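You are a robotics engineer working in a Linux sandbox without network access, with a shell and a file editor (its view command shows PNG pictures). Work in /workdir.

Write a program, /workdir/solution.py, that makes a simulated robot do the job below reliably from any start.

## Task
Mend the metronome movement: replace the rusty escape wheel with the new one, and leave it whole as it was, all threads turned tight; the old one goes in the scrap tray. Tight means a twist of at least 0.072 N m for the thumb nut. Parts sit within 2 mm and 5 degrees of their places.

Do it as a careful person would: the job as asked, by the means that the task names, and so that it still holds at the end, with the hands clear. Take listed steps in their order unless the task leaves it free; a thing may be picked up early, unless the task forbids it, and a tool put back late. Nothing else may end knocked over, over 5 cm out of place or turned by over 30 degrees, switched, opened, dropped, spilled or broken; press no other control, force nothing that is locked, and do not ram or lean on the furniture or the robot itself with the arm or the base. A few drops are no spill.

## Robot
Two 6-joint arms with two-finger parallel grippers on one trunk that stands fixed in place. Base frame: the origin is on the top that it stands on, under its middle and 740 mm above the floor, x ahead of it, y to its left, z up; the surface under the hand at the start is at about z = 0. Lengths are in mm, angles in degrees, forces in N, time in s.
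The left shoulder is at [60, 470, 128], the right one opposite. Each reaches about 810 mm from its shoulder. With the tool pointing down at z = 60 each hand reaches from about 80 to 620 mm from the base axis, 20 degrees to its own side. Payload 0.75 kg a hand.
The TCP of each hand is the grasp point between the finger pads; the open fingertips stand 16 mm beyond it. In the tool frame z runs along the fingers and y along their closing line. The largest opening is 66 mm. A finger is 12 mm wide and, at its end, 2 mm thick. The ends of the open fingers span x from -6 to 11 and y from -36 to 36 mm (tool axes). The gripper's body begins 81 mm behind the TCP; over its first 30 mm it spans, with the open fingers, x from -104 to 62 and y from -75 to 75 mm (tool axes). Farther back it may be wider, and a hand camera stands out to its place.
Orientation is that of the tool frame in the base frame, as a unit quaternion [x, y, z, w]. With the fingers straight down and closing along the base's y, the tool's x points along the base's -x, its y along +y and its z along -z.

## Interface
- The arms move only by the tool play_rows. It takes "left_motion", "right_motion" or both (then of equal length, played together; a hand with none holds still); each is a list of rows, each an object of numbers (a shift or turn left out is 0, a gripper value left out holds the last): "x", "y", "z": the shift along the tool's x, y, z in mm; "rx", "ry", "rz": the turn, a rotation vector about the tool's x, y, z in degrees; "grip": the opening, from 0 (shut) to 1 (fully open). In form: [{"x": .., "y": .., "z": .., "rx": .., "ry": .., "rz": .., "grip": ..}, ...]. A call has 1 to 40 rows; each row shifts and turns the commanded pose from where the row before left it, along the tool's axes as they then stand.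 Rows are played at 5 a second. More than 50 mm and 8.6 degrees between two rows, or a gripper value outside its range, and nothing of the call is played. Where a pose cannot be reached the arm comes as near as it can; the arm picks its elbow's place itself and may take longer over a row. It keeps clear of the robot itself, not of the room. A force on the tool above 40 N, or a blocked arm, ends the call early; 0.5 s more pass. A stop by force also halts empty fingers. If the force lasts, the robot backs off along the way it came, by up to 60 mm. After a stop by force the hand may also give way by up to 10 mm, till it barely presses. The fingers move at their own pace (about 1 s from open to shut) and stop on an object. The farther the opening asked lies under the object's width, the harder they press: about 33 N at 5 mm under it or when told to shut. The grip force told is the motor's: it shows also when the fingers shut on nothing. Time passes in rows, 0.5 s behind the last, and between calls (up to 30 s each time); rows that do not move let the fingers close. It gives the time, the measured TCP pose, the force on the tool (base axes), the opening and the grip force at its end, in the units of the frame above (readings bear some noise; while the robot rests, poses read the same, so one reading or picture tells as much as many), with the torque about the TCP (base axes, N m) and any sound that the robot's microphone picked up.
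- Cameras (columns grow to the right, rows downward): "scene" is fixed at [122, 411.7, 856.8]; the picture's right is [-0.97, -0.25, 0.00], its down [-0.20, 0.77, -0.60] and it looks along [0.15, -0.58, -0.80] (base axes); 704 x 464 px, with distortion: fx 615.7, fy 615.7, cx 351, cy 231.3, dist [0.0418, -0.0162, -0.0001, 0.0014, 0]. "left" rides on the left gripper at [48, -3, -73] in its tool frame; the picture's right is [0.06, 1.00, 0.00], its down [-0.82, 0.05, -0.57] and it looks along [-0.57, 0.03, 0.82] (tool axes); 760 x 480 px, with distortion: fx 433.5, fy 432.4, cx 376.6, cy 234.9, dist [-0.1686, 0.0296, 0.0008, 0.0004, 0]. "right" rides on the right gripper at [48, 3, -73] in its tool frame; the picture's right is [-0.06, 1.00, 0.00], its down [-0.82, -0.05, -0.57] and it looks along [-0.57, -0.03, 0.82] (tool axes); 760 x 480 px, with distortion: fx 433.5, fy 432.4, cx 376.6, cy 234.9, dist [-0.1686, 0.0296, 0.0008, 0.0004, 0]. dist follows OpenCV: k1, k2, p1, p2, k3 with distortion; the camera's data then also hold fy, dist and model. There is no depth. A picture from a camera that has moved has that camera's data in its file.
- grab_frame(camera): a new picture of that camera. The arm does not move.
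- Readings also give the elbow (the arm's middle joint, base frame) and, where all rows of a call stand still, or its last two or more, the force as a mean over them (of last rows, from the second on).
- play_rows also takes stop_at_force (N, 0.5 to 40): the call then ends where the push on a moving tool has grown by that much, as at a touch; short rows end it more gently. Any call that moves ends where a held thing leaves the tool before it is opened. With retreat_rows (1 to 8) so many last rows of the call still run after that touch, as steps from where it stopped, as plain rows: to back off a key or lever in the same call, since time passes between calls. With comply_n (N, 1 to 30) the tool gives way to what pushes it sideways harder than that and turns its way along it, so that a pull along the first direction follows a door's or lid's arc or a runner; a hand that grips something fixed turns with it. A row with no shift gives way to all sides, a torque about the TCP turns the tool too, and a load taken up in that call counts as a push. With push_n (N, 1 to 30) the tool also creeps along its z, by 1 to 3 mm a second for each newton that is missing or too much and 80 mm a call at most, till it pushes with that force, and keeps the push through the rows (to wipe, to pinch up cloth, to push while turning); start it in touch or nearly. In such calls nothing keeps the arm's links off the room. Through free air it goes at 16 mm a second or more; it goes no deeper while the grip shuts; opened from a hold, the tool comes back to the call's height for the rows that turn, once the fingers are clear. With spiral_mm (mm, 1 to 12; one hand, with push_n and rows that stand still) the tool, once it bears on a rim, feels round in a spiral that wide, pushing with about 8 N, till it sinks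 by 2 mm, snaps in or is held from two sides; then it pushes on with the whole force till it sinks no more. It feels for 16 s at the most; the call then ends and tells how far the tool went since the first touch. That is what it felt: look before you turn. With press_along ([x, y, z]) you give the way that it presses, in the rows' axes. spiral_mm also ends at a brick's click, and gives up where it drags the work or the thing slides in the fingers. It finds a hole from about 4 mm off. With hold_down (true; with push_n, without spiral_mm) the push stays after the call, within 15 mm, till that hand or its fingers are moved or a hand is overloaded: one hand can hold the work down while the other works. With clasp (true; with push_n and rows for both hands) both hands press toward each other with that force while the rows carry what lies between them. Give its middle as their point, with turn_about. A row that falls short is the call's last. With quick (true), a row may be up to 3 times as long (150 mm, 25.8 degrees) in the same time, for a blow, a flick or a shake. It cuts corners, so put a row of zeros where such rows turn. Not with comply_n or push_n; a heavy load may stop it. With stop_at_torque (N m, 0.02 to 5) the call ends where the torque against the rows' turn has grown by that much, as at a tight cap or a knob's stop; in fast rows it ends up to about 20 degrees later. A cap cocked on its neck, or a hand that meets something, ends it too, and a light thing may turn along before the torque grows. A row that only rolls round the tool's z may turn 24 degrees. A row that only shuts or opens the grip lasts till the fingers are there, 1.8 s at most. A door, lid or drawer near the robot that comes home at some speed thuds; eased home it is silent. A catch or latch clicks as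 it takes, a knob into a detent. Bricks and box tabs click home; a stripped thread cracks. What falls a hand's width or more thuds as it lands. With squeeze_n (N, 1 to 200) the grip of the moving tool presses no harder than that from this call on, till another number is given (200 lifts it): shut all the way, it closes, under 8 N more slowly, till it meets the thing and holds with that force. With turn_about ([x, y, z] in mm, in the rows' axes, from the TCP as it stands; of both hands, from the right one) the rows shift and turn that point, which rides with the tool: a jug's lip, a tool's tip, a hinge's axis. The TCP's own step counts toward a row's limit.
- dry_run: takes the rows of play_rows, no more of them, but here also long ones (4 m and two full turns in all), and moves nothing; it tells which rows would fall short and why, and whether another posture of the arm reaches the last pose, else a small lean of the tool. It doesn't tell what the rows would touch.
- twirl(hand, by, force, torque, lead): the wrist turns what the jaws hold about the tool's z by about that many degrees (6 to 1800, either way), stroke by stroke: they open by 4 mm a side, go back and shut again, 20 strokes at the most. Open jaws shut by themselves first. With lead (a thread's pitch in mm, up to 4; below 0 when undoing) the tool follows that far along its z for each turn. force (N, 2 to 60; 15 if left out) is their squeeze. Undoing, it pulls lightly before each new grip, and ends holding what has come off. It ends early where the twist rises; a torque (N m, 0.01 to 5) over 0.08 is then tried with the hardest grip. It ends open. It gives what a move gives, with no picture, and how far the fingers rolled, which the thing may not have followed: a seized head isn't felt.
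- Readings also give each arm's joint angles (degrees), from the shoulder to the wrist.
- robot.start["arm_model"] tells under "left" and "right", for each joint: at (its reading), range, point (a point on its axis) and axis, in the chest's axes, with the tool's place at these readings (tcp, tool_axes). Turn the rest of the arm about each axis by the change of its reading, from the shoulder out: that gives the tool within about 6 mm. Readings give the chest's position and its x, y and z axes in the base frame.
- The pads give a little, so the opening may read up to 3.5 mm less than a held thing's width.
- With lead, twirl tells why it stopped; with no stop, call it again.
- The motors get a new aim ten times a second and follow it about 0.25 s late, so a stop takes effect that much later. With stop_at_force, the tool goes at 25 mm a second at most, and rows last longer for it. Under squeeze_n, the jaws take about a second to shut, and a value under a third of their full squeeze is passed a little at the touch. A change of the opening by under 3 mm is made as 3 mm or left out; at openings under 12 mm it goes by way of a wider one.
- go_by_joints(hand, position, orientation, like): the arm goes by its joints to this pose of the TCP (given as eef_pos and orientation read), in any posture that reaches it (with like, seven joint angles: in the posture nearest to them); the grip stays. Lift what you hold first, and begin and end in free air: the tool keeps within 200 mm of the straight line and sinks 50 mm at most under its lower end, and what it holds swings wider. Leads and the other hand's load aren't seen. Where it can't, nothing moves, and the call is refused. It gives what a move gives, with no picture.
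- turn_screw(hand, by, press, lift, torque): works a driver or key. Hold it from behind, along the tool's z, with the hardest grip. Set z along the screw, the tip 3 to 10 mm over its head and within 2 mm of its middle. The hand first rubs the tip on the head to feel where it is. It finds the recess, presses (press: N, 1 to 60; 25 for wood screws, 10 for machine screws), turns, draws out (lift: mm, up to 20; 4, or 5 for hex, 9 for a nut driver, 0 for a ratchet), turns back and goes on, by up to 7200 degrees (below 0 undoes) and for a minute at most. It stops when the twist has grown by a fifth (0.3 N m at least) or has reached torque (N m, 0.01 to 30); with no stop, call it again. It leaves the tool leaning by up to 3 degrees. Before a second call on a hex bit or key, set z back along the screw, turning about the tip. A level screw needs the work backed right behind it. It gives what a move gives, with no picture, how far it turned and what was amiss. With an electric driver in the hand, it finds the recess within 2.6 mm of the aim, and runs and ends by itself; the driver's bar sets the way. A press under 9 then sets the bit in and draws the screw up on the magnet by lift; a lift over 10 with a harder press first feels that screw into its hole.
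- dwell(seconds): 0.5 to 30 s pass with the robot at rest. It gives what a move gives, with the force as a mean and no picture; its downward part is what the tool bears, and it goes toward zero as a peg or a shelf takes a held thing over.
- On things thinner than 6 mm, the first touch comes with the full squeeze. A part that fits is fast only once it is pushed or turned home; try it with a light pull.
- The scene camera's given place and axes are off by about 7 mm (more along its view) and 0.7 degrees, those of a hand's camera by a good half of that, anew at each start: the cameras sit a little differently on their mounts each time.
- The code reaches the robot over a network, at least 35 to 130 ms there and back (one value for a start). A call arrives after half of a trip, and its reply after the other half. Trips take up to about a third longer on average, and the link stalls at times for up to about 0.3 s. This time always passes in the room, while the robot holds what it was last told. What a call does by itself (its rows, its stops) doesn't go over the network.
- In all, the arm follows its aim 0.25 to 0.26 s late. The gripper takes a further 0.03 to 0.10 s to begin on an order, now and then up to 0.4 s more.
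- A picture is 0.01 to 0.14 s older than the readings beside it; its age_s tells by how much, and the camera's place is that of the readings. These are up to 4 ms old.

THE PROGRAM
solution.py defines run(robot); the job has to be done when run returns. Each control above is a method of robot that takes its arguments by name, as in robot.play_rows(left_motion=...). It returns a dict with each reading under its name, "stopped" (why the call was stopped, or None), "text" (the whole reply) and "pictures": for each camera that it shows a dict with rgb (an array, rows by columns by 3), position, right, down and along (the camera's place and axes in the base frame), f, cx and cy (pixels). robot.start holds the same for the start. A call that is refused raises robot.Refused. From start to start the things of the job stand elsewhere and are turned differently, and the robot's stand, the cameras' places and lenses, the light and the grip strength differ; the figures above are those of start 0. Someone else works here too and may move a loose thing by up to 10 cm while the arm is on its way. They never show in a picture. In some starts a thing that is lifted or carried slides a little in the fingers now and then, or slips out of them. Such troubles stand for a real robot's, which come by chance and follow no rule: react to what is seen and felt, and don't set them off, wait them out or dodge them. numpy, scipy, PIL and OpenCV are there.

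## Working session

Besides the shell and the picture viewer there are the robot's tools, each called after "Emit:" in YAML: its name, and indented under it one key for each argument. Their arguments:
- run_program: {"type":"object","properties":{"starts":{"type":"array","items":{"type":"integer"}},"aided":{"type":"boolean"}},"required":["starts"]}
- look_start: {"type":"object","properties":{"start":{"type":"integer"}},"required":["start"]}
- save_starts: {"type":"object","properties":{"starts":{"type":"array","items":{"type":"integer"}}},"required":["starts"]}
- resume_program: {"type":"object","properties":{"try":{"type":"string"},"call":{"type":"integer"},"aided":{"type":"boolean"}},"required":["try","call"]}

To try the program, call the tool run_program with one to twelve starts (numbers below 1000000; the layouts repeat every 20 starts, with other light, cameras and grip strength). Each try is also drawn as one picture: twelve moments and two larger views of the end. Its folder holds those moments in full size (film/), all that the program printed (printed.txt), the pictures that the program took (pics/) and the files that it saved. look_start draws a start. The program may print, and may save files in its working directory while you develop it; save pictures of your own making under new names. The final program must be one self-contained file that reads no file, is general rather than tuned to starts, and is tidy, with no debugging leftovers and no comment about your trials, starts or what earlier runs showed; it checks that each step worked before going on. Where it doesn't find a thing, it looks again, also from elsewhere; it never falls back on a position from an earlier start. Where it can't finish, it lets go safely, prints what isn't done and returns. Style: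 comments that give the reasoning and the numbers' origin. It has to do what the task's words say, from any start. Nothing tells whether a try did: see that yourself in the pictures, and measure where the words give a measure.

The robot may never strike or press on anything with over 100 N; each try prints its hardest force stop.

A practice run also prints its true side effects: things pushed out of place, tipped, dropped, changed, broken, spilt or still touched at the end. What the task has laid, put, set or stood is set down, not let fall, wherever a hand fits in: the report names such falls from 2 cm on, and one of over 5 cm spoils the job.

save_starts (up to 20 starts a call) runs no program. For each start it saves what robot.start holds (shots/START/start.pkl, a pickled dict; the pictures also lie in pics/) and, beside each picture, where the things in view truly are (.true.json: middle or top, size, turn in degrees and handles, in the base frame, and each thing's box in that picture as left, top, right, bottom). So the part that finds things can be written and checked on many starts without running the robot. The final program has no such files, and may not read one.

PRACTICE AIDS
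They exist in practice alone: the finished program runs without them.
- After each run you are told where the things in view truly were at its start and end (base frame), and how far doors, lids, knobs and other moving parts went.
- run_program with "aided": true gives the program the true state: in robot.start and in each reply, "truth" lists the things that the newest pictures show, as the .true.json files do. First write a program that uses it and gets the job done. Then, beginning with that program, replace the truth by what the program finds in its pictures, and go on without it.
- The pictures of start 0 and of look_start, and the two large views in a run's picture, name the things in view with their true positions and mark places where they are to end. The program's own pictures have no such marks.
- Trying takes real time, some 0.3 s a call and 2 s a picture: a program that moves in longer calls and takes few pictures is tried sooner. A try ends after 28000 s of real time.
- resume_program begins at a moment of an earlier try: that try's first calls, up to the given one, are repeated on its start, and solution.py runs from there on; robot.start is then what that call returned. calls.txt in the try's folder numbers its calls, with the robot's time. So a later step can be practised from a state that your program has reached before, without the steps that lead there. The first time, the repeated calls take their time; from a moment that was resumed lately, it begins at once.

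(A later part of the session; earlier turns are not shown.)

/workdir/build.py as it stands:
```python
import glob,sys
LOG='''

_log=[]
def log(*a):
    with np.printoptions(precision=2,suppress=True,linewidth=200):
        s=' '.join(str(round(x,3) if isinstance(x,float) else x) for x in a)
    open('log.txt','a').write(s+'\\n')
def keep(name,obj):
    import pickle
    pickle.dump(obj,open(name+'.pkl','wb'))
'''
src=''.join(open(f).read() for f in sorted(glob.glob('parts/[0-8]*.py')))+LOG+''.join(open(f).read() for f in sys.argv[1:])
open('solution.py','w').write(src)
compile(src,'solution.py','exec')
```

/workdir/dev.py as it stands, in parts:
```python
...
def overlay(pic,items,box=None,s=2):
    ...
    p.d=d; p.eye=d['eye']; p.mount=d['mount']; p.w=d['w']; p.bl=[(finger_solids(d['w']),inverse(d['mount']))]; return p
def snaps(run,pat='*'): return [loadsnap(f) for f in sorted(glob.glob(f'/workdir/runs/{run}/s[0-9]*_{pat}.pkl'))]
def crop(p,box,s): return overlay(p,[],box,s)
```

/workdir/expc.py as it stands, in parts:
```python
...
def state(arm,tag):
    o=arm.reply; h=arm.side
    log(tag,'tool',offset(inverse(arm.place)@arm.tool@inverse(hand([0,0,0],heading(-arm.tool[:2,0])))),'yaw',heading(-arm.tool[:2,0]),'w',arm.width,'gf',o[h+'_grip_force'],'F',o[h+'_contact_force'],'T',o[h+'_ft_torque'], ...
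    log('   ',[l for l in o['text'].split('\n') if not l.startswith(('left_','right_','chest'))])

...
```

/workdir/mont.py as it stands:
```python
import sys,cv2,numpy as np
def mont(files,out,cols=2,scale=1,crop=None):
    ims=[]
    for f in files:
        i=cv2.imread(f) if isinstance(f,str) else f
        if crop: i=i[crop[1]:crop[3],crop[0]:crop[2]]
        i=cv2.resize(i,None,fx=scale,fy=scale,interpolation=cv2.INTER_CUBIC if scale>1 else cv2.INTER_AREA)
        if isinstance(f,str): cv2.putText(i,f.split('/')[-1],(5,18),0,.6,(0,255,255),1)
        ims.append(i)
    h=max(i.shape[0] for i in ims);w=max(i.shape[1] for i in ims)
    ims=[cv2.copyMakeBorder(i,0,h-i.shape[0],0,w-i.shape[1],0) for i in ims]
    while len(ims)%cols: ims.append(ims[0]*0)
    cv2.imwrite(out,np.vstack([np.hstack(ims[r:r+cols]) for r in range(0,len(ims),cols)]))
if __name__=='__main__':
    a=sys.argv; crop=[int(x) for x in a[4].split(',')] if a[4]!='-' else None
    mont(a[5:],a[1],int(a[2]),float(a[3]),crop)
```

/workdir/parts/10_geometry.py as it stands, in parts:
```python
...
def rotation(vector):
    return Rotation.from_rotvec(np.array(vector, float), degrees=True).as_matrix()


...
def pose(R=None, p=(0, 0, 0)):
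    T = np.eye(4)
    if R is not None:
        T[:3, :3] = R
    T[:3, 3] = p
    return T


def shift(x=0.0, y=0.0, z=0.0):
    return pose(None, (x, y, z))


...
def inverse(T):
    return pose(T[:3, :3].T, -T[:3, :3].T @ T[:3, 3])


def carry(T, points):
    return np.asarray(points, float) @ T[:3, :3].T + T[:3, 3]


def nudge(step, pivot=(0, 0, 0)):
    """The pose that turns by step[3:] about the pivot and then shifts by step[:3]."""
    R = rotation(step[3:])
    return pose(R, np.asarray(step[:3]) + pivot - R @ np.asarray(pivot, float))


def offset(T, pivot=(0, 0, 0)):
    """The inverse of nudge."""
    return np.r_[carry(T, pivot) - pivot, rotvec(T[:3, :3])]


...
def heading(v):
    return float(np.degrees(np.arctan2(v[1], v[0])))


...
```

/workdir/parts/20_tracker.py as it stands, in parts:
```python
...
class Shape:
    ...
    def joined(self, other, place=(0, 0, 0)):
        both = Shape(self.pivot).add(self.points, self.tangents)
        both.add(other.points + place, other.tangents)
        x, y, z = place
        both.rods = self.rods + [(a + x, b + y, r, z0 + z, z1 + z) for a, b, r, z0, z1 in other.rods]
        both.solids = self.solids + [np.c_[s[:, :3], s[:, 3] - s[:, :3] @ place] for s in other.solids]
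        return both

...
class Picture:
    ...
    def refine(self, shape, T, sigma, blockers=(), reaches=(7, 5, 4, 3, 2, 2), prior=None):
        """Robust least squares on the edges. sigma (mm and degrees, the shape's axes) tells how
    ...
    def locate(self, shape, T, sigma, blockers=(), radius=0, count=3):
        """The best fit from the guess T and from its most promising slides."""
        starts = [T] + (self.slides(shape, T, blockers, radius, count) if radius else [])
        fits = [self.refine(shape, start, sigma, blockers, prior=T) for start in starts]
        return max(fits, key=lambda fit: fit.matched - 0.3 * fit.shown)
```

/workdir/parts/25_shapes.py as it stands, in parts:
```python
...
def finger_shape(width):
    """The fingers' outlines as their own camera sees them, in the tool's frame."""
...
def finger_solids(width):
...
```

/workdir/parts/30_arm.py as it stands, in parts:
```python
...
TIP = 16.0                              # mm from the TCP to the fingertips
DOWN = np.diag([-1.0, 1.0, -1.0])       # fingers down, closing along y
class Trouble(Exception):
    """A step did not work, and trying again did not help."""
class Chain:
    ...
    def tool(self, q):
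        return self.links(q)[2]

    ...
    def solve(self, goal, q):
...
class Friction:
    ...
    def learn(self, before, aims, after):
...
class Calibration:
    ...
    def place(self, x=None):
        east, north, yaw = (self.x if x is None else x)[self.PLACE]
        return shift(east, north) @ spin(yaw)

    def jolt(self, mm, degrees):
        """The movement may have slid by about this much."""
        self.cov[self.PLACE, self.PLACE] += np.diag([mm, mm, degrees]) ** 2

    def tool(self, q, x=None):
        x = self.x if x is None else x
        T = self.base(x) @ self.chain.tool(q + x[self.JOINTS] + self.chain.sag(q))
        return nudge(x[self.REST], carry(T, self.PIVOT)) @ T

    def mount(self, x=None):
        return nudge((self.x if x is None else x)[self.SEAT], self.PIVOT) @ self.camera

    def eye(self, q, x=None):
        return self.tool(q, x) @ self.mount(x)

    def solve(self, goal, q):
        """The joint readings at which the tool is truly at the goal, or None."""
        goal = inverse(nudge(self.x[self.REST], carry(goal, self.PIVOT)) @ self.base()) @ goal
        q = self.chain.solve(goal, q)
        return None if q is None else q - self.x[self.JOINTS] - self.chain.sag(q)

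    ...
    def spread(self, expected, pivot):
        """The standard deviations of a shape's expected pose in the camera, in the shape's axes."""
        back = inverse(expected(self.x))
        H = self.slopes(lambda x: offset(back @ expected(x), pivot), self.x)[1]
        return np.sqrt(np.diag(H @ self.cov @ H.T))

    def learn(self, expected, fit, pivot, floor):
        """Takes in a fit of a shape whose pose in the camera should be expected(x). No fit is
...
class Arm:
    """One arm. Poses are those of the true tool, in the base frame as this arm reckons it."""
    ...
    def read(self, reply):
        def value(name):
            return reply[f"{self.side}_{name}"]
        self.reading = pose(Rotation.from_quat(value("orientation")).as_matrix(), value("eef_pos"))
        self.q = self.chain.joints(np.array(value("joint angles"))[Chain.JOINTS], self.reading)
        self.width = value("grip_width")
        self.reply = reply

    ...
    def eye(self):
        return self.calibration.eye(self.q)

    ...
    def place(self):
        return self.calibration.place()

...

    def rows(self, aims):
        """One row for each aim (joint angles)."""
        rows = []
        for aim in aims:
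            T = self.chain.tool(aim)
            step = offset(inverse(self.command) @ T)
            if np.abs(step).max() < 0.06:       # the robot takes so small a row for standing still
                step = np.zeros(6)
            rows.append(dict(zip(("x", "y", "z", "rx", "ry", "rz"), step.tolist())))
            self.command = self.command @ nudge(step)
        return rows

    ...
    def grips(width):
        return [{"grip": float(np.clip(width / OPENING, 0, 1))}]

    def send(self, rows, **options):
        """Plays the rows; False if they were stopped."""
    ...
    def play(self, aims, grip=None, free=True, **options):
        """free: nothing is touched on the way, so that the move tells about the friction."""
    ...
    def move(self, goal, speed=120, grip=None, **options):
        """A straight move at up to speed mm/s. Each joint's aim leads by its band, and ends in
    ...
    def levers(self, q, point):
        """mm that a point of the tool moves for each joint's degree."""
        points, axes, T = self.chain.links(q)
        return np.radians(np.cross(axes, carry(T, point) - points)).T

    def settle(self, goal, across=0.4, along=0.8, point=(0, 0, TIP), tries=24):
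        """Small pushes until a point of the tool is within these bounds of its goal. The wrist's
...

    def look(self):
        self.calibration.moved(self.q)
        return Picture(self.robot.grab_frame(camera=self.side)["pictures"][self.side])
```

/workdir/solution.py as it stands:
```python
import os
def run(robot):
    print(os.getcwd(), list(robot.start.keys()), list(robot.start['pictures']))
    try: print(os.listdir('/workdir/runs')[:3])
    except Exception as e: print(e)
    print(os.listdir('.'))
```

```bash
cd /workdir && python - <<'E'
s=open('parts/30_arm.py').read()
s=s.replace('''    def look(self):''','''    def raised(self, goal, mm):
        """The goal, raised by the shoulder's joint alone."""
        q = self.calibration.solve(goal, self.q)
        q[1] += mm / self.levers(q, (0, 0, TIP))[2, 1]
        return self.calibration.tool(q)

    def sink(self, height, press=5.0):
        """Lowers the TCP to this height with the shoulder's joint alone, which strays least. False
        if something holds it up although the aim lies press mm deeper than friction asks."""
        friction, start, extra = self.friction, self.q.copy(), 0.0
        per_mm = np.eye(6)[1] / -self.levers(start, (0, 0, TIP))[2, 1]
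        while True:
            left, before = self.tool[2, 3] - height, self.tool[2, 3]
            if left < 0.5 or extra > press:
                return left < 0.5
            here = np.where(per_mm != 0, self.q, start) + friction.middle
            lead = np.sign(per_mm) * friction.band + extra * per_mm
            ramp = [here + lead + s * min(left, 4) * per_mm for s in (0.25, 0.5, 0.75, 1, 1)]
            self.play(ramp + [here + min(left, 4) * per_mm], free=False)
            log("sink", left, extra, before - self.tool[2, 3])
            extra += 2.0 * (before - self.tool[2, 3] < 0.6 * min(left, 4))

    def look(self):''')
open('parts/30_arm.py','w').write(s)
E
cat > expd.py <<'E'

def hand(p,yaw=0,lean=(0,0,0)):
    return pose(rotation(lean)@rotation((0,0,yaw))@DOWN,p)
PAD=np.array([3.,0,12])
class Part:
    def __init__(s,name,shape,home,width,rise,squeeze,centre=(0,0)):
        s.name,s.shape,s.home,s.width,s.rise,s.squeeze,s.centre=name,shape,home,width,rise,squeeze,centre
        s.fitted=True; s.pose=None
    def grasp(s,T,yaw):
        return hand(carry(T,(*s.centre,s.rise)),yaw)@shift(-3)
class Job:
    def __init__(s,robot):
        s.robot=robot; s.arms={h:Arm(robot,h) for h in ('left','right')}; s.n=0
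        s.nuts=[Part('nut%d'%k,NUT,shift(*c,60),14.5,18.5,15) for k,c in enumerate(STUDS)]
        s.plate=Part('plate',PLATE,shift(0,0,PLATE_FOOT),13.5,21,30,KNOB)
        s.old,s.new=[Part(n,WHEEL,shift(*ESCAPE,WHEEL_FOOT),23,31,20) for n in ('old','new')]
        s.new.fitted=False; s.parts=s.nuts+[s.plate,s.old,s.new]; s.held=None
    def save(s,tag):
        r=s.robot; s.robot=None
        for a in s.arms.values(): a.robot=None
        keep('ck_'+tag,s); s.robot=r
        for a in s.arms.values(): a.robot=r
        log('CHECKPOINT',tag,'t',s.arm.reply['t'])
    def assembly(s):
        S=FRAME
        for p in s.parts:
            if p.fitted: S=S.joined(p.shape,p.home[:3,3])
        return S
    def snap(s,tag,**k):
        arm=s.arm; pic=arm.look(); s.n+=1
        keep('s%03d_%s'%(s.n,tag),dict(rgb=pic.rgb,focal=pic.focal,centre=pic.centre,dist=pic.dist,eye=inverse(arm.place)@arm.eye,place=arm.place,mount=arm.calibration.mount(),w=arm.width,q=arm.q,hold=s.hold if s.held else None,**k)); return pic
    def fingers(s): return [(finger_solids(s.arm.width),inverse(s.arm.calibration.mount()))]
    def blockers(s): return s.fingers()+([(s.held.shape,inverse(s.arm.calibration.mount())@s.hold)] if s.held else [])
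    def seat(s):
        arm=s.arm; pic=arm.look(); cal=arm.calibration; S=finger_shape(arm.width); ex=lambda x:inverse(cal.mount(x))
        f=pic.locate(S,ex(cal.x),[4,4,4,.5,.5,.3],(),30)
        f=pic.refine(S,f.T,[4,4,4,.5,.5,.3],prior=ex(cal.x))
        cal.learn(ex,f,S.pivot,[.05,.05,.2,.2,.2,.2]); log('seat',f.share,cal.x[6:12])
    def sight(s,tag='m'):
        arm=s.arm; pic=s.snap(tag); cal=arm.calibration; ex=lambda x:inverse(cal.eye(arm.q,x))@cal.place(x); S=s.assembly()
        if s.held: s.fit_held(pic)
        sg=cal.spread(ex,S.pivot); bl=s.blockers(); T=ex(cal.x)
        sg=np.maximum(sg*2,[1,1,1,.5,.5,.5])
        if sg[:3].max()>5:
            fits=[pic.locate(S,T@nudge([0,0,dz,0,0,a],S.pivot),sg,bl,70,2) for a in (-5,0,5) for dz in (-5,5)]
            f=max(fits,key=lambda f:f.matched-.3*f.shown); f=pic.refine(S,f.T,sg,bl)
        else: f=pic.locate(S,T,sg,bl,15 if sg[:3].max()>1.5 else 0,2)
        log('sight',s.n,tag,'share',f.share,f.shown,'sg',sg,'innov',offset(inverse(T)@f.T,S.pivot))
        if f.share>.5: cal.learn(ex,f,S.pivot,[.08,.08,.2,.12,.12,.06])
        log('   x',cal.x[:6],cal.x[12:18],cal.x[18:])
        return pic
    def fit_held(s,pic):
        part=s.held; back=inverse(s.arm.calibration.mount()); T=back@s.hold0
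        w=pic.locate(part.shape,T,[3,1,3,2,6,2],s.fingers(),10,2)
        f=pic.locate(part.shape,T,[1,1,.3,.5,1,1],s.fingers(),10,2)
        log('held',part.name,f.share,f.shown,'tight',offset(inverse(T)@f.T,part.shape.pivot),'wide',w.share,offset(inverse(T)@w.T,part.shape.pivot))
        s.hold=inverse(back)@f.T
    def state(s,tag):
        arm=s.arm; o=arm.reply; h=arm.side; T=inverse(arm.place)@arm.tool
        log(tag,'tool',T[:3,3],T[:2,2]*57.3,'yaw',heading(-T[:2,0]),'w',arm.width,'gf',o[h+'_grip_force'],'F',o[h+'_contact_force'],'T',o[h+'_ft_torque'],'cmd-q',arm.chain.solve(arm.command,arm.q)-arm.q-arm.friction.middle)
        if s.held: T=T@s.hold; log('    part',T[:3,3],T[:2,2]*57.3)
        x=[l for l in o['text'].split('\n') if not l.startswith(('left_','right_','chest','t:'))]
        if x: log('   ',x)
    def calibrate(s):
        arm=s.arm; sg=1 if arm.side=='left' else -1
        arm.move(arm.place@hand([0,0,150],-40*sg),200,grip=66); s.seat(); s.sight()
        for p,yaw,lean in [((0,0,120),50,(0,0,0)),((0,0,120),-130,(0,0,0)),((-20,20*sg,125),-60,(-12*sg,-12,0)),((10,-10*sg,110),-10,(8*sg,5,0))]:
            arm.move(arm.place@hand(p,yaw*sg,lean),150); s.sight()
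    def travel(s,G,grip=None):
        arm=s.arm; T=arm.tool; top=115
        if T[2,3]<top-10: arm.move(shift(0,0,top-T[2,3])@T)
        if G[2,3]<top-15: arm.move(shift(0,0,top-G[2,3])@G,200,grip)
        arm.move(G,grip=grip)
    def close(s,part,T):
        arm=s.arm; arm.send(arm.grips(0),squeeze_n=part.squeeze); s.held=part; part.fitted=False
        if part is not s.plate: T=pose(rotation((0,0,heading(-arm.tool[:2,0]))),T[:3,3])
        s.hold=inverse(arm.tool)@T; s.hold[1,3]-=carry(s.hold,(*part.centre,part.shape.pivot[2]))[1]; s.hold0=s.hold; s.state('closed')
    def release(s,fitted=False):
        arm=s.arm; part=s.held; part.pose=arm.tool@s.hold; part.fitted=fitted; s.held=None; arm.send(arm.grips(part.width+7))
    def spot(s,part,tag):
        arm=s.arm; pic=s.snap(tag); T=inverse(arm.eye)@part.pose
        f=pic.locate(part.shape,T,[3,3,.3,.3,.3,3],s.fingers(),15,3)
        log('spot',part.name,f.share,f.shown,offset(inverse(T)@f.T)); part.pose=arm.eye@f.T
    def pick(s,part,yaw):
        arm=s.arm
        s.travel(shift(0,0,30)@part.grasp(part.pose,yaw),part.width+14); s.spot(part,'spot')
        G=part.grasp(part.pose,yaw); arm.move(shift(0,0,9)@G,60); s.spot(part,'spot')
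        G=part.grasp(part.pose,yaw); arm.move(G,30); arm.settle(G,.7,.8); s.close(part,part.pose); s.fit_held(s.snap('held'))
        arm.move(shift(0,0,20)@G,40); s.fit_held(s.snap('held'))
    def thread(s,part,tip,yaw,depth):
        arm=s.arm
        def goal(z):
            T=arm.place@shift(*part.home[:2,3],z)
            if part is not s.plate: T=pose(rotation((0,0,yaw)),T[:3,3])
            return T@inverse(s.hold)
        s.travel(goal(tip+12)); s.sight('over')
        for k in range(6):
            arm.move(goal(tip+3.5),30); s.sight('over')
            arm.settle(arm.raised(goal(tip),2),.45,.9,s.hold[:3,3]); s.state('hover'); s.sight('hover'); s.state('hover')
            ok=arm.sink(goal(tip-depth)[2,3]); s.state('sunk'); s.snap('sunk')
            if ok: return goal
            arm.calibration.jolt(.5,.3)
        raise Trouble('no')
    def old_out(s):
        arm=s.arm; part=s.old; G=lambda:part.grasp(arm.place@part.home,-65)
        s.travel(shift(0,0,22)@G(),31); s.sight(); arm.move(shift(0,0,9)@G(),30); arm.settle(shift(0,0,8)@G(),1,1.5); s.state('above'); s.sight()
        arm.move(G(),20); arm.settle(G(),.7,.8); s.state('at'); s.close(part,arm.place@part.home); s.snap('old')
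        T=arm.tool
        for dz in (12,24,36): arm.move(shift(0,0,dz)@T,15,free=False); s.state('up')
        arm.calibration.jolt(.5,.5); s.sight('oldup')
    def put(s,p,yaw):
        arm=s.arm; G=pose(rotation((0,0,yaw)),p)@inverse(s.hold)
        s.travel(shift(0,0,5)@G); s.fit_held(s.snap('put')); arm.sink(G[2,3]-2,1); s.state('down'); s.release(); s.snap('put'); arm.move(shift(0,0,30)@G,40); s.snap('put')
    def new_in(s):
        arm=s.arm; goal=s.thread(s.new,PIN_TOP,-65,4)
        for z in (50,42,35): arm.move(goal(z),12,free=False); s.state('lower')
        arm.sink(goal(31)[2,3],1); s.state('seated'); s.sight('seated'); s.release(True); arm.move(shift(0,0,22)@arm.tool,30); arm.calibration.jolt(.5,.5); s.sight('newin')
    def plate_on(s):
        arm=s.arm; goal=s.thread(s.plate,STUD_TOP,0,3)
        arm.move(goal(61),10,free=False); s.state('lower'); s.snap('lower')
        arm.sink(goal(56)[2,3],3); s.state('seated'); s.snap('seated'); s.release(True); arm.move(shift(0,0,22)@arm.tool,30); arm.calibration.jolt(.5,.5); s.sight('plateon')
def load(robot,f):
    import pickle
    s=pickle.load(open('/workdir/runs/'+f+'.pkl','rb')); s.robot=robot
    for a in s.arms.values(): a.robot=robot
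    return s
E
cat > exp1.py <<'E'
def run(robot):
    robot.start['pictures']['right']=robot.start['pictures']['left']
    s=Job(robot); s.arm=arm=s.arms['left']; arm.calibration.x[15:17]=300,20
    for p in s.nuts+[s.plate]: p.fitted=False
    s.plate.pose=shift(390,30,13); s.new.pose=shift(237,-83,13)
    for p,c in zip(s.nuts,((230,41),(230,91),(372,95))): p.pose=shift(*c,13)
    s.calibrate()
    for p in s.nuts+[s.plate,s.new]: p.pose=arm.place@shift(-300,-20)@p.pose
    s.save('cal')
    s.old_out(); s.put(carry(arm.place,(-60,130,13)),-65); s.save('oldout')
    s.pick(s.new,-65); s.save('newheld'); s.new_in(); s.save('newin')
    s.pick(s.plate,0); s.save('plateheld'); s.plate_on(); s.save('plateon')
E
python build.py expd.py exp1.py
```

```text
(no output)
```

Emit:
resume_program:
  try: "017_start3"
  call: 299
  aided: true

```text
start 3: the program crashed; ended at 626 s after 12 calls; force stops 0; side effects: none; picture: runs/019_start3/film.png
truly, at the start (base frame, mm): spring barrel middle [300.0, 40.0, 45.0], turned -90.0 degrees; centre wheel middle [294.0, 17.0, 45.0], turned -90.0 degrees; new wheel middle [237.0, -83.0, 25.0], turned -103.0 degrees; front plate middle [300.0, 20.0, 66.0], turned -90.0 degrees; thumb nut middle [279.0, 58.0, 66.0], turned -90.0 degrees; thumb nut middle [321.0, 58.0, 66.0], turned -90.0 degrees; thumb nut middle [281.0, -19.0, 66.0], turned -90.0 degrees; rusty escape wheel middle [304.0, 1.0, 45.0], turned -90.0 degrees; scrap tray top [380.0, -115.0, 17.0], turned -90.0 degrees; metronome case middle [388.0, -242.0, 58.0], turned 0.0 degrees; scrap tray middle [380.0, -115.0, 23.0], turned -90.0 degrees; movement frame middle [300.0, 20.0, 41.0], turned -90.0 degrees; metronome workboard middle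 [335.0, 20.0, 13.0], turned -90.0 degrees; metronome leaflet middle [611.0, -73.0, 133.0], turned -91.0 degrees
truly, at the end (base frame, mm): spring barrel middle [300.0, 40.0, 45.0], turned -90.0 degrees; centre wheel middle [294.0, 17.0, 45.0], turned -90.0 degrees; new wheel middle [237.0, -83.0, 25.0], turned -103.0 degrees; front plate middle [390.0, 30.0, 21.0], turned -90.0 degrees; thumb nut middle [230.0, 91.0, 19.0], turned 93.0 degrees; thumb nut middle [372.0, 95.0, 19.0], turned 65.0 degrees; thumb nut middle [230.0, 41.0, 19.0], turned 91.0 degrees; rusty escape wheel middle [304.0, 1.0, 45.0], turned -90.0 degrees; scrap tray top [380.0, -115.0, 17.0], turned -90.0 degrees; movement frame middle [300.0, 20.0, 41.0], turned -90.0 degrees; metronome workboard middle [335.0, 20.0, 13.0], turned -90.0 degrees; scrap tray middle [380.0, -115.0, 23.0], turned -90.0 degrees; metronome case middle [388.0, -242.0, 58.0], turned 0.0 degrees; metronome leaflet middle [611.0, -73.0, 133.0], turned -91.0 degrees; teal t-shirt middle [308.0, -631.0, 32.0], its own corners (two of the hem, then the upper outer ends) [[229.0, -635.0, 1.0], [301.0, -627.0, 1.0], [358.0, -729.0, 1.0], [253.0, -554.0, 1.0]], the middle of its top edge [392.0, -653.0, 5.0], 20% lying open
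Traceback (most recent call last):
  File "solution.py", line 895, in run
    s.save('cal')
    ~~~~~~^^^^^^^
  File "solution.py", line 781, in save
    keep('ck_'+tag,s); s.robot=r
    ~~~~^^^^^^^^^^^^^
  File "solution.py", line 760, in keep
    pickle.dump(obj,open(name+'.pkl','wb'))
    ~~~~~~~~~~~^^^^^^^^^^^^^^^^^^^^^^^^^^^^
_pickle.PicklingError: Can't pickle <class '<run_path>.Job'>: import of module '<run_path>' failed
```

```bash
cd /workdir && python - <<'E'
s=open('build.py').read()
s=s.replace("""    pickle.dump(obj,open(name+'.pkl','wb'))
""","""    pickle.dump(obj,open(name+'.pkl','wb'))
def checkpoint(job,tag):
    import pickle
    names={id(v):k for k,v in globals().items() if (isinstance(v,type) and v.__module__==__name__) or isinstance(v,Shape)}
    names[id(job.robot)]='robot'
    class P(pickle.Pickler):
        def persistent_id(self,o): return names.get(id(o))
    P(open('ck_'+tag+'.pkl','wb')).dump(job); log('CHECKPOINT',tag,'t',job.arm.reply['t'])
def load(robot,f):
    import pickle
    class U(pickle.Unpickler):
        def persistent_load(self,k): return robot if k=='robot' else globals()[k]
    return U(open('/workdir/runs/'+f+'.pkl','rb')).load()
""")
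open('build.py','w').write(s)
s=open('expd.py').read()
a=s.index("    def save(s,tag)"); b=s.index("    def assembly")
s=s[:a]+"    def save(s,tag): checkpoint(s,tag)\n"+s[b:s.index("def load(robot")]
open('expd.py','w').write(s)
E
python build.py expd.py exp1.py; grep -E "sight|seat" runs/019_start3/log.txt | cut -c1-200
```

```text
seat 0.948 [ 2.01 -2.27  2.91 -0.17 -0.22 -0.21]
sight 1 m share 0.813 761 sg [49.09 45.29 16.8   4.38  5.61 13.9 ] innov [ 0.54 -9.63 -1.66 -1.17 -3.07 -2.45]
sight 2 m share 0.831 771 sg [1.29 1.33 1.23 0.92 0.82 0.5 ] innov [-0.08 -0.4  -0.    0.13  0.3   0.22]
sight 3 m share 0.78 741 sg [1.09 1.   1.07 0.62 0.65 0.5 ] innov [ 0.21  0.06 -0.03  0.14 -0.27 -0.  ]
sight 4 m share 0.768 813 sg [1.   1.42 1.39 1.01 1.02 0.5 ] innov [ 0.03  0.68 -0.41  0.22 -0.03 -0.01]
sight 5 m share 0.806 765 sg [1.   1.   1.11 0.5  0.5  0.5 ] innov [-0.12 -0.32 -0.24  0.01 -0.26  0.1 ]
```

Emit:
resume_program:
  try: "017_start3"
  call: 299
  aided: true

```text
start 3: the program crashed; ended at 676 s after 47 calls; force stops 0; side effects: none; picture: runs/020_start3/film.png
truly, at the start (base frame, mm): spring barrel middle [300.0, 40.0, 45.0], turned -90.0 degrees; centre wheel middle [294.0, 17.0, 45.0], turned -90.0 degrees; new wheel middle [237.0, -83.0, 25.0], turned -103.0 degrees; front plate middle [300.0, 20.0, 66.0], turned -90.0 degrees; thumb nut middle [279.0, 58.0, 66.0], turned -90.0 degrees; thumb nut middle [321.0, 58.0, 66.0], turned -90.0 degrees; thumb nut middle [281.0, -19.0, 66.0], turned -90.0 degrees; rusty escape wheel middle [304.0, 1.0, 45.0], turned -90.0 degrees; scrap tray top [380.0, -115.0, 17.0], turned -90.0 degrees; metronome case middle [388.0, -242.0, 58.0], turned 0.0 degrees; scrap tray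 middle [380.0, -115.0, 23.0], turned -90.0 degrees; movement frame middle [300.0, 20.0, 41.0], turned -90.0 degrees; metronome workboard middle [335.0, 20.0, 13.0], turned -90.0 degrees; metronome leaflet middle [611.0, -73.0, 133.0], turned -91.0 degrees
truly, at the end (base frame, mm): spring barrel middle [300.0, 40.0, 45.0], turned -90.0 degrees; centre wheel middle [294.0, 17.0, 45.0], turned -90.0 degrees; new wheel middle [237.0, -83.0, 25.0], turned -103.0 degrees; front plate middle [390.0, 30.0, 21.0], turned -90.0 degrees; thumb nut middle [230.0, 91.0, 19.0], turned 93.0 degrees; thumb nut middle [372.0, 95.0, 19.0], turned 65.0 degrees; thumb nut middle [230.0, 41.0, 19.0], turned 91.0 degrees; rusty escape wheel middle [239.0, 154.0, 25.0], turned -90.0 degrees; scrap tray top [380.0, -115.0, 17.0], turned -90.0 degrees; movement frame middle [300.0, 20.0, 41.0], turned -90.0 degrees; metronome workboard middle [335.0, 20.0, 13.0], turned -90.0 degrees; metronome case middle [388.0, -242.0, 58.0], turned 0.0 degrees; scrap tray middle [380.0, -115.0, 23.0], turned -90.0 degrees; teal t-shirt middle [308.0, -631.0, 32.0], its own corners (two of the hem, then the upper outer ends) [[229.0, -635.0, 1.0], [301.0, -627.0, 1.0], [358.0, -729.0, 1.0], [253.0, -554.0, 1.0]], the middle of its top edge [392.0, -653.0, 5.0], 20% lying open; metronome leaflet middle [611.0, -73.0, 133.0], turned -91.0 degrees
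Traceback (most recent call last):
  File "solution.py", line 899, in run
    s.pick(s.new,-65); s.save('newheld'); s.new_in(); s.save('newin')
    ~~~~~~^^^^^^^^^^^
  File "solution.py", line 853, in pick
    s.travel(shift(0,0,30)@part.grasp(part.pose,yaw),part.width+14); s.spot(part,'spot')
    ~~~~~~~~^^^^^^^^^^^^^^^^^^^^^^^^^^^^^^^^^^^^^^^^^^^^^^^^^^^^^^^
  File "solution.py", line 839, in travel
    if G[2,3]<top-15: arm.move(shift(0,0,top-G[2,3])@G,200,grip)
                      ~~~~~~~~^^^^^^^^^^^^^^^^^^^^^^^^^^^^^^^^^^
  File "solution.py", line 687, in move
    path = self.line(goal, speed)
  File "solution.py", line 671, in line
    raise Trouble("a place is out of reach")
<run_path>.Trouble: a place is out of reach
```

```bash
cd /workdir && grep -vE "^   x|^play" runs/020_start3/log.txt | tail -n +7 | cut -c1-250
cat > v.py <<'E'
from dev import *
P=snaps('020_start3')[5:]
ims=[overlay(p,[(WHEEL,inverse(p.mount)@p.d['hold'],p.bl)] if p.d['hold'] is not None else [],(220,60,560,330),1.5) for p in P]
mont(ims,'/tmp/a.png',3,1)
E
python v.py
```

```text
CHECKPOINT cal t 625.9
sight 6 m share 0.718 465 sg [1.  1.  1.  0.5 0.5 0.5] innov [ 0.19  0.43 -0.04  0.02  0.18 -0.11]
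settle 1 [ 0.26  0.34 -1.47  0.07 -0.04  0.11]
above tool [  5.05 -21.81  73.47] [-0.04 -0.07] yaw -64.615 w 30.8 gf 0.0 F [-2.2, 4.7, -1.4] T [-0.27, -0.05, -0.01] cmd-q [-0.03  0.08  0.2   0.   -0.2  -0.  ]
    ["left joints allow a turn about the tool's z of: [170.0, -170.0]"]
sight 7 m share 0.7 478 sg [1.  1.  1.  0.5 0.5 0.5] innov [-0.16 -0.2  -0.13  0.1   0.25  0.11]
settle 10 [-0.03 -0.28  0.31 -0.38 -0.1   0.26]
at tool [  5.35 -21.31  63.69] [-0.1   0.38] yaw -64.699 w 30.8 gf 0.1 F [2.8, -5.5, 0.8] T [0.26, -0.01, -0.01] cmd-q [ 0.01  0.    0.    0.   -0.06 -0.  ]
    ["left joints allow a turn about the tool's z of: [170.0, -170.0]"]
closed tool [  5.36 -21.33  63.79] [-0.11  0.36] yaw -64.69 w 22.2 gf 17.9 F [-1.9, 3.5, -1.1] T [-0.12, -0.14, 0.0] cmd-q [ 0.01  0.01  0.   -0.02 -0.05  0.  ]
    part [  4.13 -18.72  33.  ] [-0. -0.]
    ["left joints allow a turn about the tool's z of: [170.0, -170.0]"]
up tool [  5.58 -21.79  74.31] [-0.22  0.6 ] yaw -64.689 w 22.2 gf 17.8 F [3.2, -5.5, 2.2] T [0.29, 0.12, 0.01] cmd-q [-0.01 -0.39  0.42  0.05 -0.26 -0.01]
    part [  4.3  -19.05  43.53] [ 0.1  -0.24]
    ["left joints allow a turn about the tool's z of: [170.0, -170.0]"]
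up tool [  5.8  -21.68  84.66] [-0.4  0.5] yaw -64.667 w 22.2 gf 18.6 F [1.8, -4.4, -0.4] T [0.13, 0.09, 0.03] cmd-q [ 0.09 -0.44  0.18 -0.16  0.03  0.1 ]
    part [  4.42 -18.99  53.88] [ 0.29 -0.14]
    ["left joints allow a turn about the tool's z of: [170.0, -170.0]"]
up tool [  6.02 -21.82  97.09] [-0.16  0.22] yaw -64.683 w 22.2 gf 18.2 F [6.4, -11.5, 2.0] T [0.25, 0.09, 0.02] cmd-q [ 0.07 -0.15 -0.25 -0.07  0.54  0.08]
    part [  4.77 -19.29  66.29] [0.05 0.14]
    ["left joints allow a turn about the tool's z of: [170.0, -170.0]"]
held old 0.612 101 tight [ 0.31  0.03 -0.07 -0.    0.85 -0.  ] wide 0.707 [0.17 0.02 0.04 0.21 3.11 0.  ]
sight 9 oldup share 0.796 390 sg [1.1  1.1  1.   0.5  0.5  1.02] innov [ 0.2   0.   -0.   -0.12  0.03 -0.1 ]
held old 0.626 101 tight [ 0.29 -0.05 -0.08 -0.05  1.   -0.  ] wide 0.707 [ 0.15 -0.03  0.04  0.15  3.17 -0.  ]
sink 7.584 0.0 2.814
sink 4.77 0.0 2.916
sink 1.854 0.0 0.008
down tool [-58.64 130.42  43.74] [0.12 0.  ] yaw -63.946 w 22.2 gf 18.3 F [1.7, -5.1, 2.2] T [0.27, 0.04, 0.01] cmd-q [ 0.23  0.28 -0.04 -0.01  0.29  0.18]
    part [-59.87 132.87  12.85] [ 0.25 -0.52]
    ["left joints allow a turn about the tool's z of: [170.0, -180.0]"]
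CHECKPOINT oldout t 673.8
```

View /tmp/a.png

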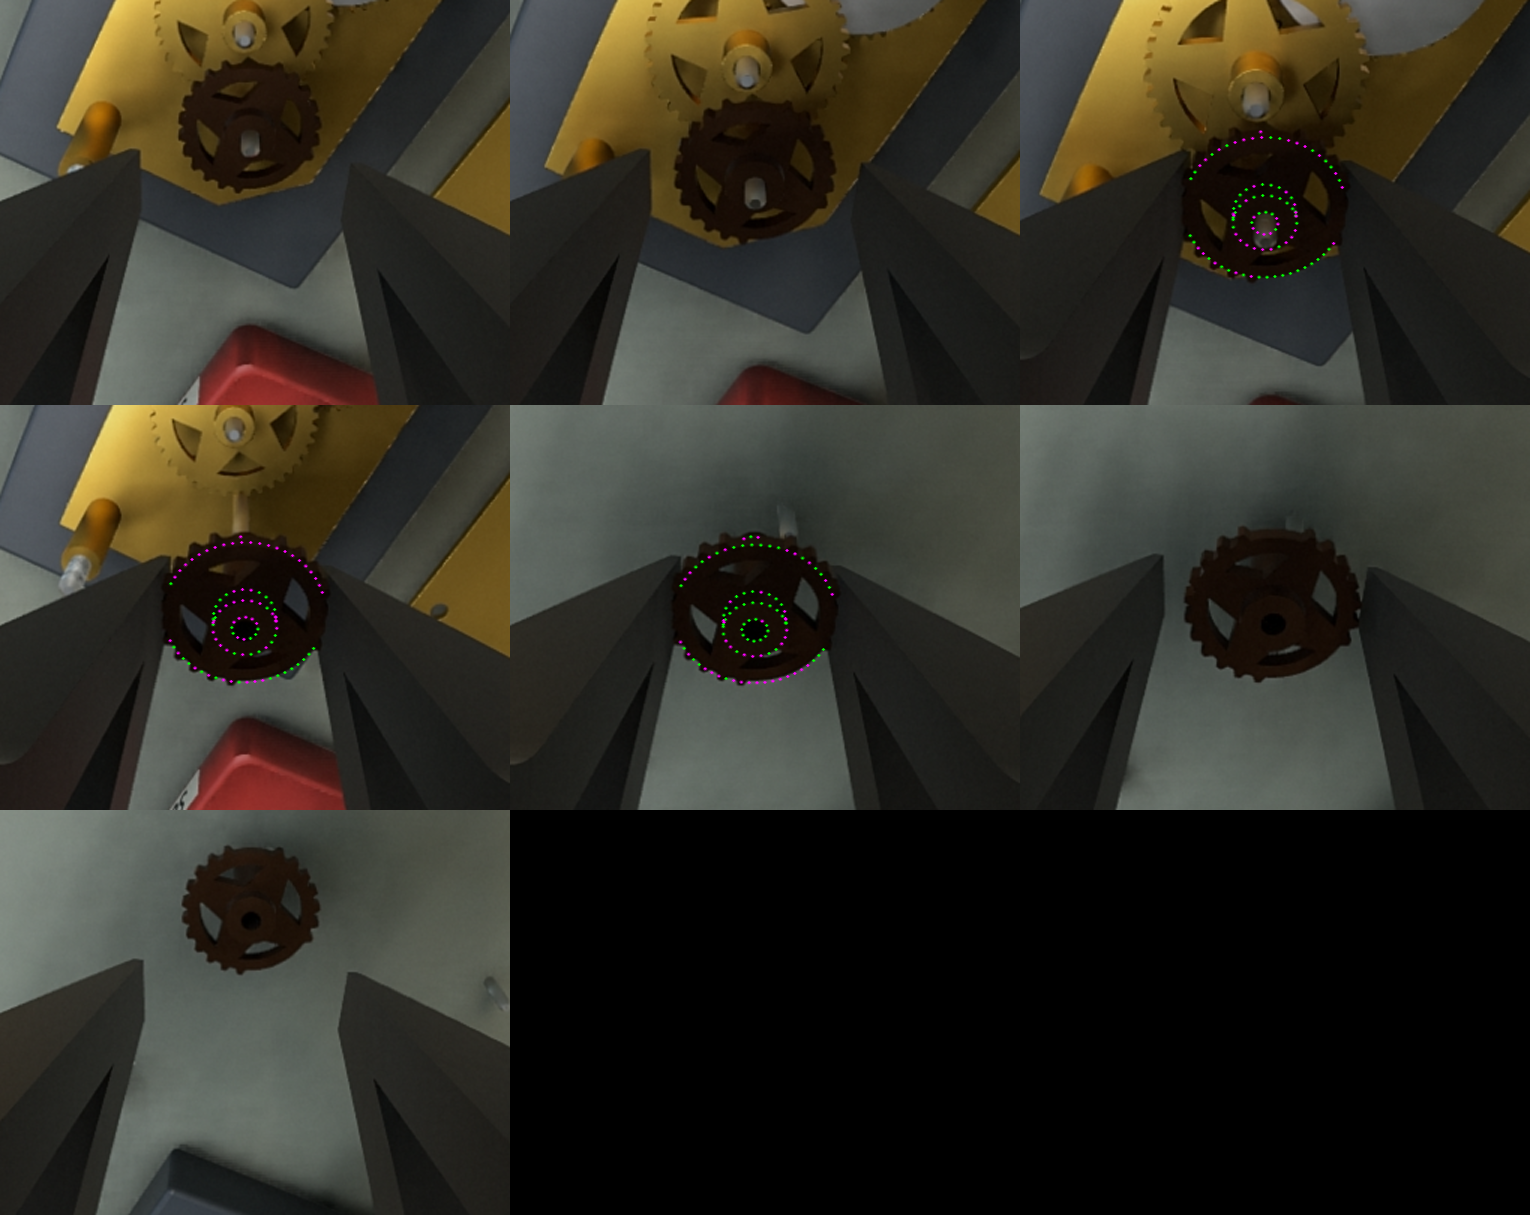

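```bash
cd /workdir && cat > v.py <<'E'
from dev import *
st=pickle.load(open('shots/3/start.pkl','rb'))
class R: start=st
a=Arm(R,'left'); print(a.chain.range.T, a.chain.points)
for lean in (0,10,20,30,45,-20,-35,-45):
  out=[]
  for z in (20,35,60,80,100,115,150,250):
    ok=[]
    for r in range(200,800,2):
        T=pose(rotation((lean*-1,0,0))@DOWN,(60,470-r,z)); q=a.solve(T,4)
        if q is not None: ok.append((r,q))
    out.append((z,ok[0][0],ok[-1][0]) if ok else None)
  print(lean,out,ok[-1][1])
for r in (450,500,550,570,580):
    q=a.solve(pose(DOWN,(60,470-r,80))); print(r,q, a.levers(q,(0,0,16)).round(1).tolist() if q is not None else '')
E
python v.py
```

```text
[[-175. -104.    2. -175. -105. -175.]
 [ 175.   70.  178.  175.  126.  175.]] [[ 59.9 470.   80. ]
 [ 59.9 470.  128. ]
 [153.5 350.4 393.6]
 [272.5 198.3 445.4]
 [332.  122.2 471.3]
 [331.  123.7 366.5]]
0 [(20, 200, 596), (35, 200, 594), (60, 200, 590), (80, 200, 586), (100, 200, 580), (115, 200, 576), (150, 200, 562), (250, 200, 512)] [ 89.98  43.03  18.5    0.03 118.48  89.95]
10 [(20, 200, 632), (35, 200, 630), (60, 200, 626), (80, 200, 622), (100, 200, 616), (115, 200, 612), (150, 200, 598), (250, 200, 550)] [ 89.98  46.77  11.78   0.03 111.41  89.95]
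20 [(20, 200, 666), (35, 200, 664), (60, 200, 662), (80, 200, 656), (100, 200, 652), (115, 200, 648), (150, 200, 636), (250, 200, 588)] [89.98 44.81 17.64  0.03 97.45 89.94]
30 [(20, 200, 698), (35, 200, 696), (60, 200, 694), (80, 200, 692), (100, 200, 688), (115, 200, 684), (150, 200, 672), (250, 200, 628)] [89.98 46.35 17.77  0.03 85.72 89.93]
45 [(20, 226, 736), (35, 220, 738), (60, 200, 738), (80, 200, 738), (100, 200, 736), (115, 200, 732), (150, 200, 724), (250, 200, 686)] [89.98 49.93 17.4   0.04 67.44 89.91]
-20 [(20, 200, 528), (35, 200, 528), (60, 200, 524), (80, 200, 520), (100, 200, 514), (115, 200, 508), (150, 200, 492), (250, 200, 404)] [ 89.98  24.5   53.7    0.02 121.92  89.95]
-35 [(20, 200, 482), (35, 200, 478), (60, 200, 468), (80, 200, 460), (100, 200, 450), (115, 200, 440), (150, 200, 414), (250, 200, 230)] [ 89.97  -2.76  96.01  -0.   121.95  89.94]Traceback (most recent call last):
  File "/workdir/v.py", line 13, in <module>
    print(lean,out,ok[-1][1])
                   ~~^^^^
IndexError: list index out of range
```

```bash
cd /workdir && python - <<'E'
s=open('expd.py').read()
s=s.replace('''    def travel(s,G''','''    def use(s,side):
        old=s.arm; new=s.arms[side]
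        if old is new: return
        sg=1 if old.side=='left' else -1
        s.travel(hand([300,330*sg,250])); s.arm=new
        if new.calibration.last is None:
            new.calibration.x[15:18]=old.calibration.x[15:18]; s.calibrate()
        else:
            new.calibration.jolt(2,2); s.travel(new.place@hand([0,0,120],40*sg),66); s.sight()
        for p in s.parts:
            if p.pose is not None: p.pose=new.place@inverse(old.place)@p.pose
    def travel(s,G''')
open('expd.py','w').write(s)
E
cat > exp1.py <<'E'
def run(robot):
    s=load(robot,'020_start3/ck_oldout')
    s.arms['right']=Arm(robot,'right') if 'right' in robot.start['pictures'] else None
    if s.arms['right'] is None:
        robot.start['pictures']['right']=robot.grab_frame(camera='right')['pictures']['right']; s.arms['right']=Arm(robot,'right')
    s.use('right')
    s.pick(s.new,0); s.save('newheld'); s.new_in(); s.save('newin')
    s.use('left')
    s.pick(s.plate,0); s.save('plateheld'); s.plate_on(); s.save('plateon')
E
python build.py expd.py exp1.py; tail -4 runs/020_start3/calls.txt; head -3 runs/020_start3/calls.txt
```

```text
343 671.4 s grab_frame
344 673.8 s play_rows
345 673.8 s grab_frame
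346 675.6 s play_rows
1 2.4 s play_rows
2 5.6 s play_rows
3 5.7 s grab_frame
```

```bash
cd /workdir && cat > ck.py <<'E'
import sys
r='runs/'+sys.argv[1]; calls=[l.split() for l in open(r+'/calls.txt')]
for l in open(r+'/log.txt'):
    if l.startswith('CHECKPOINT'):
        _,tag,_,t=l.split(); k=[i for i,c in enumerate(calls) if abs(float(c[1])-float(t))<.15 and c[3]!='grab_frame']
        k=k[-1]
        while k+1<len(calls) and calls[k+1][3]=='grab_frame': k+=1
        print(tag,t,'call',calls[k][0])
E
cat > lg <<'E'
#!/bin/bash
grep -vE "^   x|^play|joints allow" runs/$1*/log.txt | cut -c1-${2:-230}
E
chmod +x lg; python ck.py 020_start3; sed -i "s/and not l.startswith(('left_','right_','chest','t:'))//; s/('left_','right_','chest','t:')/('left_','right_','chest','t:','left joints','right joints')/" expd.py; python build.py expd.py exp1.py
```

```text
cal 625.9 call 311
oldout 673.8 call 345
```

Emit:
resume_program:
  try: "020_start3"
  call: 345
  aided: true

```text
start 3: the program crashed; ended at 707 s after 13 calls; force stops 0; side effects: none; picture: runs/021_start3/film.png
truly, at the start (base frame, mm): spring barrel middle [300.0, 40.0, 45.0], turned -90.0 degrees; centre wheel middle [294.0, 17.0, 45.0], turned -90.0 degrees; new wheel middle [237.0, -83.0, 25.0], turned -103.0 degrees; front plate middle [300.0, 20.0, 66.0], turned -90.0 degrees; thumb nut middle [279.0, 58.0, 66.0], turned -90.0 degrees; thumb nut middle [321.0, 58.0, 66.0], turned -90.0 degrees; thumb nut middle [281.0, -19.0, 66.0], turned -90.0 degrees; rusty escape wheel middle [304.0, 1.0, 45.0], turned -90.0 degrees; scrap tray top [380.0, -115.0, 17.0], turned -90.0 degrees; metronome case middle [388.0, -242.0, 58.0], turned 0.0 degrees; scrap tray middle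 [380.0, -115.0, 23.0], turned -90.0 degrees; movement frame middle [300.0, 20.0, 41.0], turned -90.0 degrees; metronome workboard middle [335.0, 20.0, 13.0], turned -90.0 degrees; metronome leaflet middle [611.0, -73.0, 133.0], turned -91.0 degrees
truly, at the end (base frame, mm): spring barrel middle [300.0, 40.0, 45.0], turned -90.0 degrees; centre wheel middle [294.0, 17.0, 45.0], turned -90.0 degrees; new wheel middle [237.0, -83.0, 25.0], turned -103.0 degrees; front plate middle [390.0, 30.0, 21.0], turned -90.0 degrees; thumb nut middle [230.0, 91.0, 19.0], turned 93.0 degrees; thumb nut middle [372.0, 95.0, 19.0], turned 65.0 degrees; thumb nut middle [230.0, 41.0, 19.0], turned 91.0 degrees; rusty escape wheel middle [239.0, 154.0, 25.0], turned -90.0 degrees; scrap tray top [380.0, -115.0, 17.0], turned -90.0 degrees; movement frame middle [300.0, 20.0, 41.0], turned -90.0 degrees; metronome workboard middle [335.0, 20.0, 13.0], turned -90.0 degrees; scrap tray middle [380.0, -115.0, 23.0], turned -90.0 degrees; metronome case middle [388.0, -242.0, 58.0], turned 0.0 degrees; metronome leaflet middle [611.0, -73.0, 133.0], turned -91.0 degrees
Traceback (most recent call last):
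  File "solution.py", line 905, in run
    s.use('right')
    ~~~~~^^^^^^^^^
  File "solution.py", line 842, in use
    new.calibration.x[15:18]=old.calibration.x[15:18]; s.calibrate()
                                                       ~~~~~~~~~~~^^
  File "solution.py", line 835, in calibrate
    arm.move(arm.place@hand(p,yaw*sg,lean),150); s.sight()
    ~~~~~~~~^^^^^^^^^^^^^^^^^^^^^^^^^^^^^^^^^^^
  File "solution.py", line 687, in move
    path = self.line(goal, speed)
  File "solution.py", line 671, in line
    raise Trouble("a place is out of reach")
<run_path>.Trouble: a place is out of reach
```

```bash
cd /workdir && python - <<'E'
s=open('parts/30_arm.py').read()
s=s.replace('''    def rows(self, aims):''','''    def bearing(self, point):
        return heading(point - self.chain.points[0])

    def leaned(self, goal, pivot, outward, sideways=0.0):
        """The goal, leaned about the pivot so that the fingers point away from the shoulder."""
        return nudge(np.r_[0, 0, 0, rotation((0, 0, self.bearing(pivot))) @ (sideways, -outward, 0)], pivot) @ goal

    def within_reach(self, goal, pivot):
        """The goal, leaned outward about the pivot as little as the arm's reach allows, or None."""
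        options = (self.leaned(goal, pivot, lean) for lean in range(0, 50, 5))
        return next((T for T in options if self.solve(T, margin=12) is not None), None)

    def rows(self, aims):''')
open('parts/30_arm.py','w').write(s)
s=open('expd.py').read()
a=s.index("    def calibrate(s)"); b=s.index("    def use(")
s=s[:a]+'''    def overlook(s,height=65,turn=20,outward=0,sideways=0):
        arm=s.arm; c=carry(arm.place,(0,0,55))
        return arm.within_reach(arm.leaned(hand(c+height*UP,arm.bearing(c)+turn),c,outward,sideways),c)
    def calibrate(s):
        arm=s.arm
        s.travel(s.overlook(95),66); s.seat(); s.sight()
        for v in ((65,110),(65,-70),(70,0,18,-8),(60,50,0,12)):
            arm.move(s.overlook(*v),150); s.sight()
'''+s[b:]
s=s.replace("s.travel(new.place@hand([0,0,120],40*sg),66)","s.travel(s.overlook(),66)")
open('expd.py','w').write(s)
E
python build.py expd.py exp1.py
```

```text
(no output)
```

Emit:
resume_program:
  try: "020_start3"
  call: 345
  aided: true

```text
start 3: the program ran to its end; ended at 833 s after 99 calls; force stops 0; side effects: none; picture: runs/022_start3/film.png
truly, at the start (base frame, mm): spring barrel middle [300.0, 40.0, 45.0], turned -90.0 degrees; centre wheel middle [294.0, 17.0, 45.0], turned -90.0 degrees; new wheel middle [237.0, -83.0, 25.0], turned -103.0 degrees; front plate middle [300.0, 20.0, 66.0], turned -90.0 degrees; thumb nut middle [279.0, 58.0, 66.0], turned -90.0 degrees; thumb nut middle [321.0, 58.0, 66.0], turned -90.0 degrees; thumb nut middle [281.0, -19.0, 66.0], turned -90.0 degrees; rusty escape wheel middle [304.0, 1.0, 45.0], turned -90.0 degrees; scrap tray top [380.0, -115.0, 17.0], turned -90.0 degrees; metronome case middle [388.0, -242.0, 58.0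], turned 0.0 degrees; scrap tray middle [380.0, -115.0, 23.0], turned -90.0 degrees; movement frame middle [300.0, 20.0, 41.0], turned -90.0 degrees; metronome workboard middle [335.0, 20.0, 13.0], turned -90.0 degrees; metronome leaflet middle [611.0, -73.0, 133.0], turned -91.0 degrees
truly, at the end (base frame, mm): spring barrel middle [300.0, 40.0, 45.0], turned -90.0 degrees; centre wheel middle [294.0, 17.0, 45.0], turned -90.0 degrees; new wheel middle [304.0, 1.0, 45.0], turned -172.0 degrees; front plate middle [300.0, 20.0, 66.0], turned -90.0 degrees; thumb nut middle [230.0, 91.0, 19.0], turned 93.0 degrees; thumb nut middle [372.0, 95.0, 19.0], turned 65.0 degrees; thumb nut middle [230.0, 41.0, 19.0], turned 91.0 degrees; rusty escape wheel middle [239.0, 154.0, 25.0], turned -90.0 degrees; scrap tray top [380.0, -115.0, 17.0], turned -90.0 degrees; movement frame middle [300.0, 20.0, 41.0], turned -90.0 degrees; metronome workboard middle [335.0, 20.0, 13.0], turned -90.0 degrees; scrap tray middle [380.0, -115.0, 23.0], turned -90.0 degrees; metronome case middle [388.0, -242.0, 58.0], turned 0.0 degrees; metronome leaflet middle [611.0, -73.0, 133.0], turned -91.0 degrees; teal t-shirt middle [308.0, -631.0, 32.0], its own corners (two of the hem, then the upper outer ends) [[229.0, -635.0, 1.0], [301.0, -627.0, 1.0], [358.0, -729.0, 1.0], [253.0, -554.0, 1.0]], the middle of its top edge [392.0, -653.0, 5.0], 20% lying open
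```

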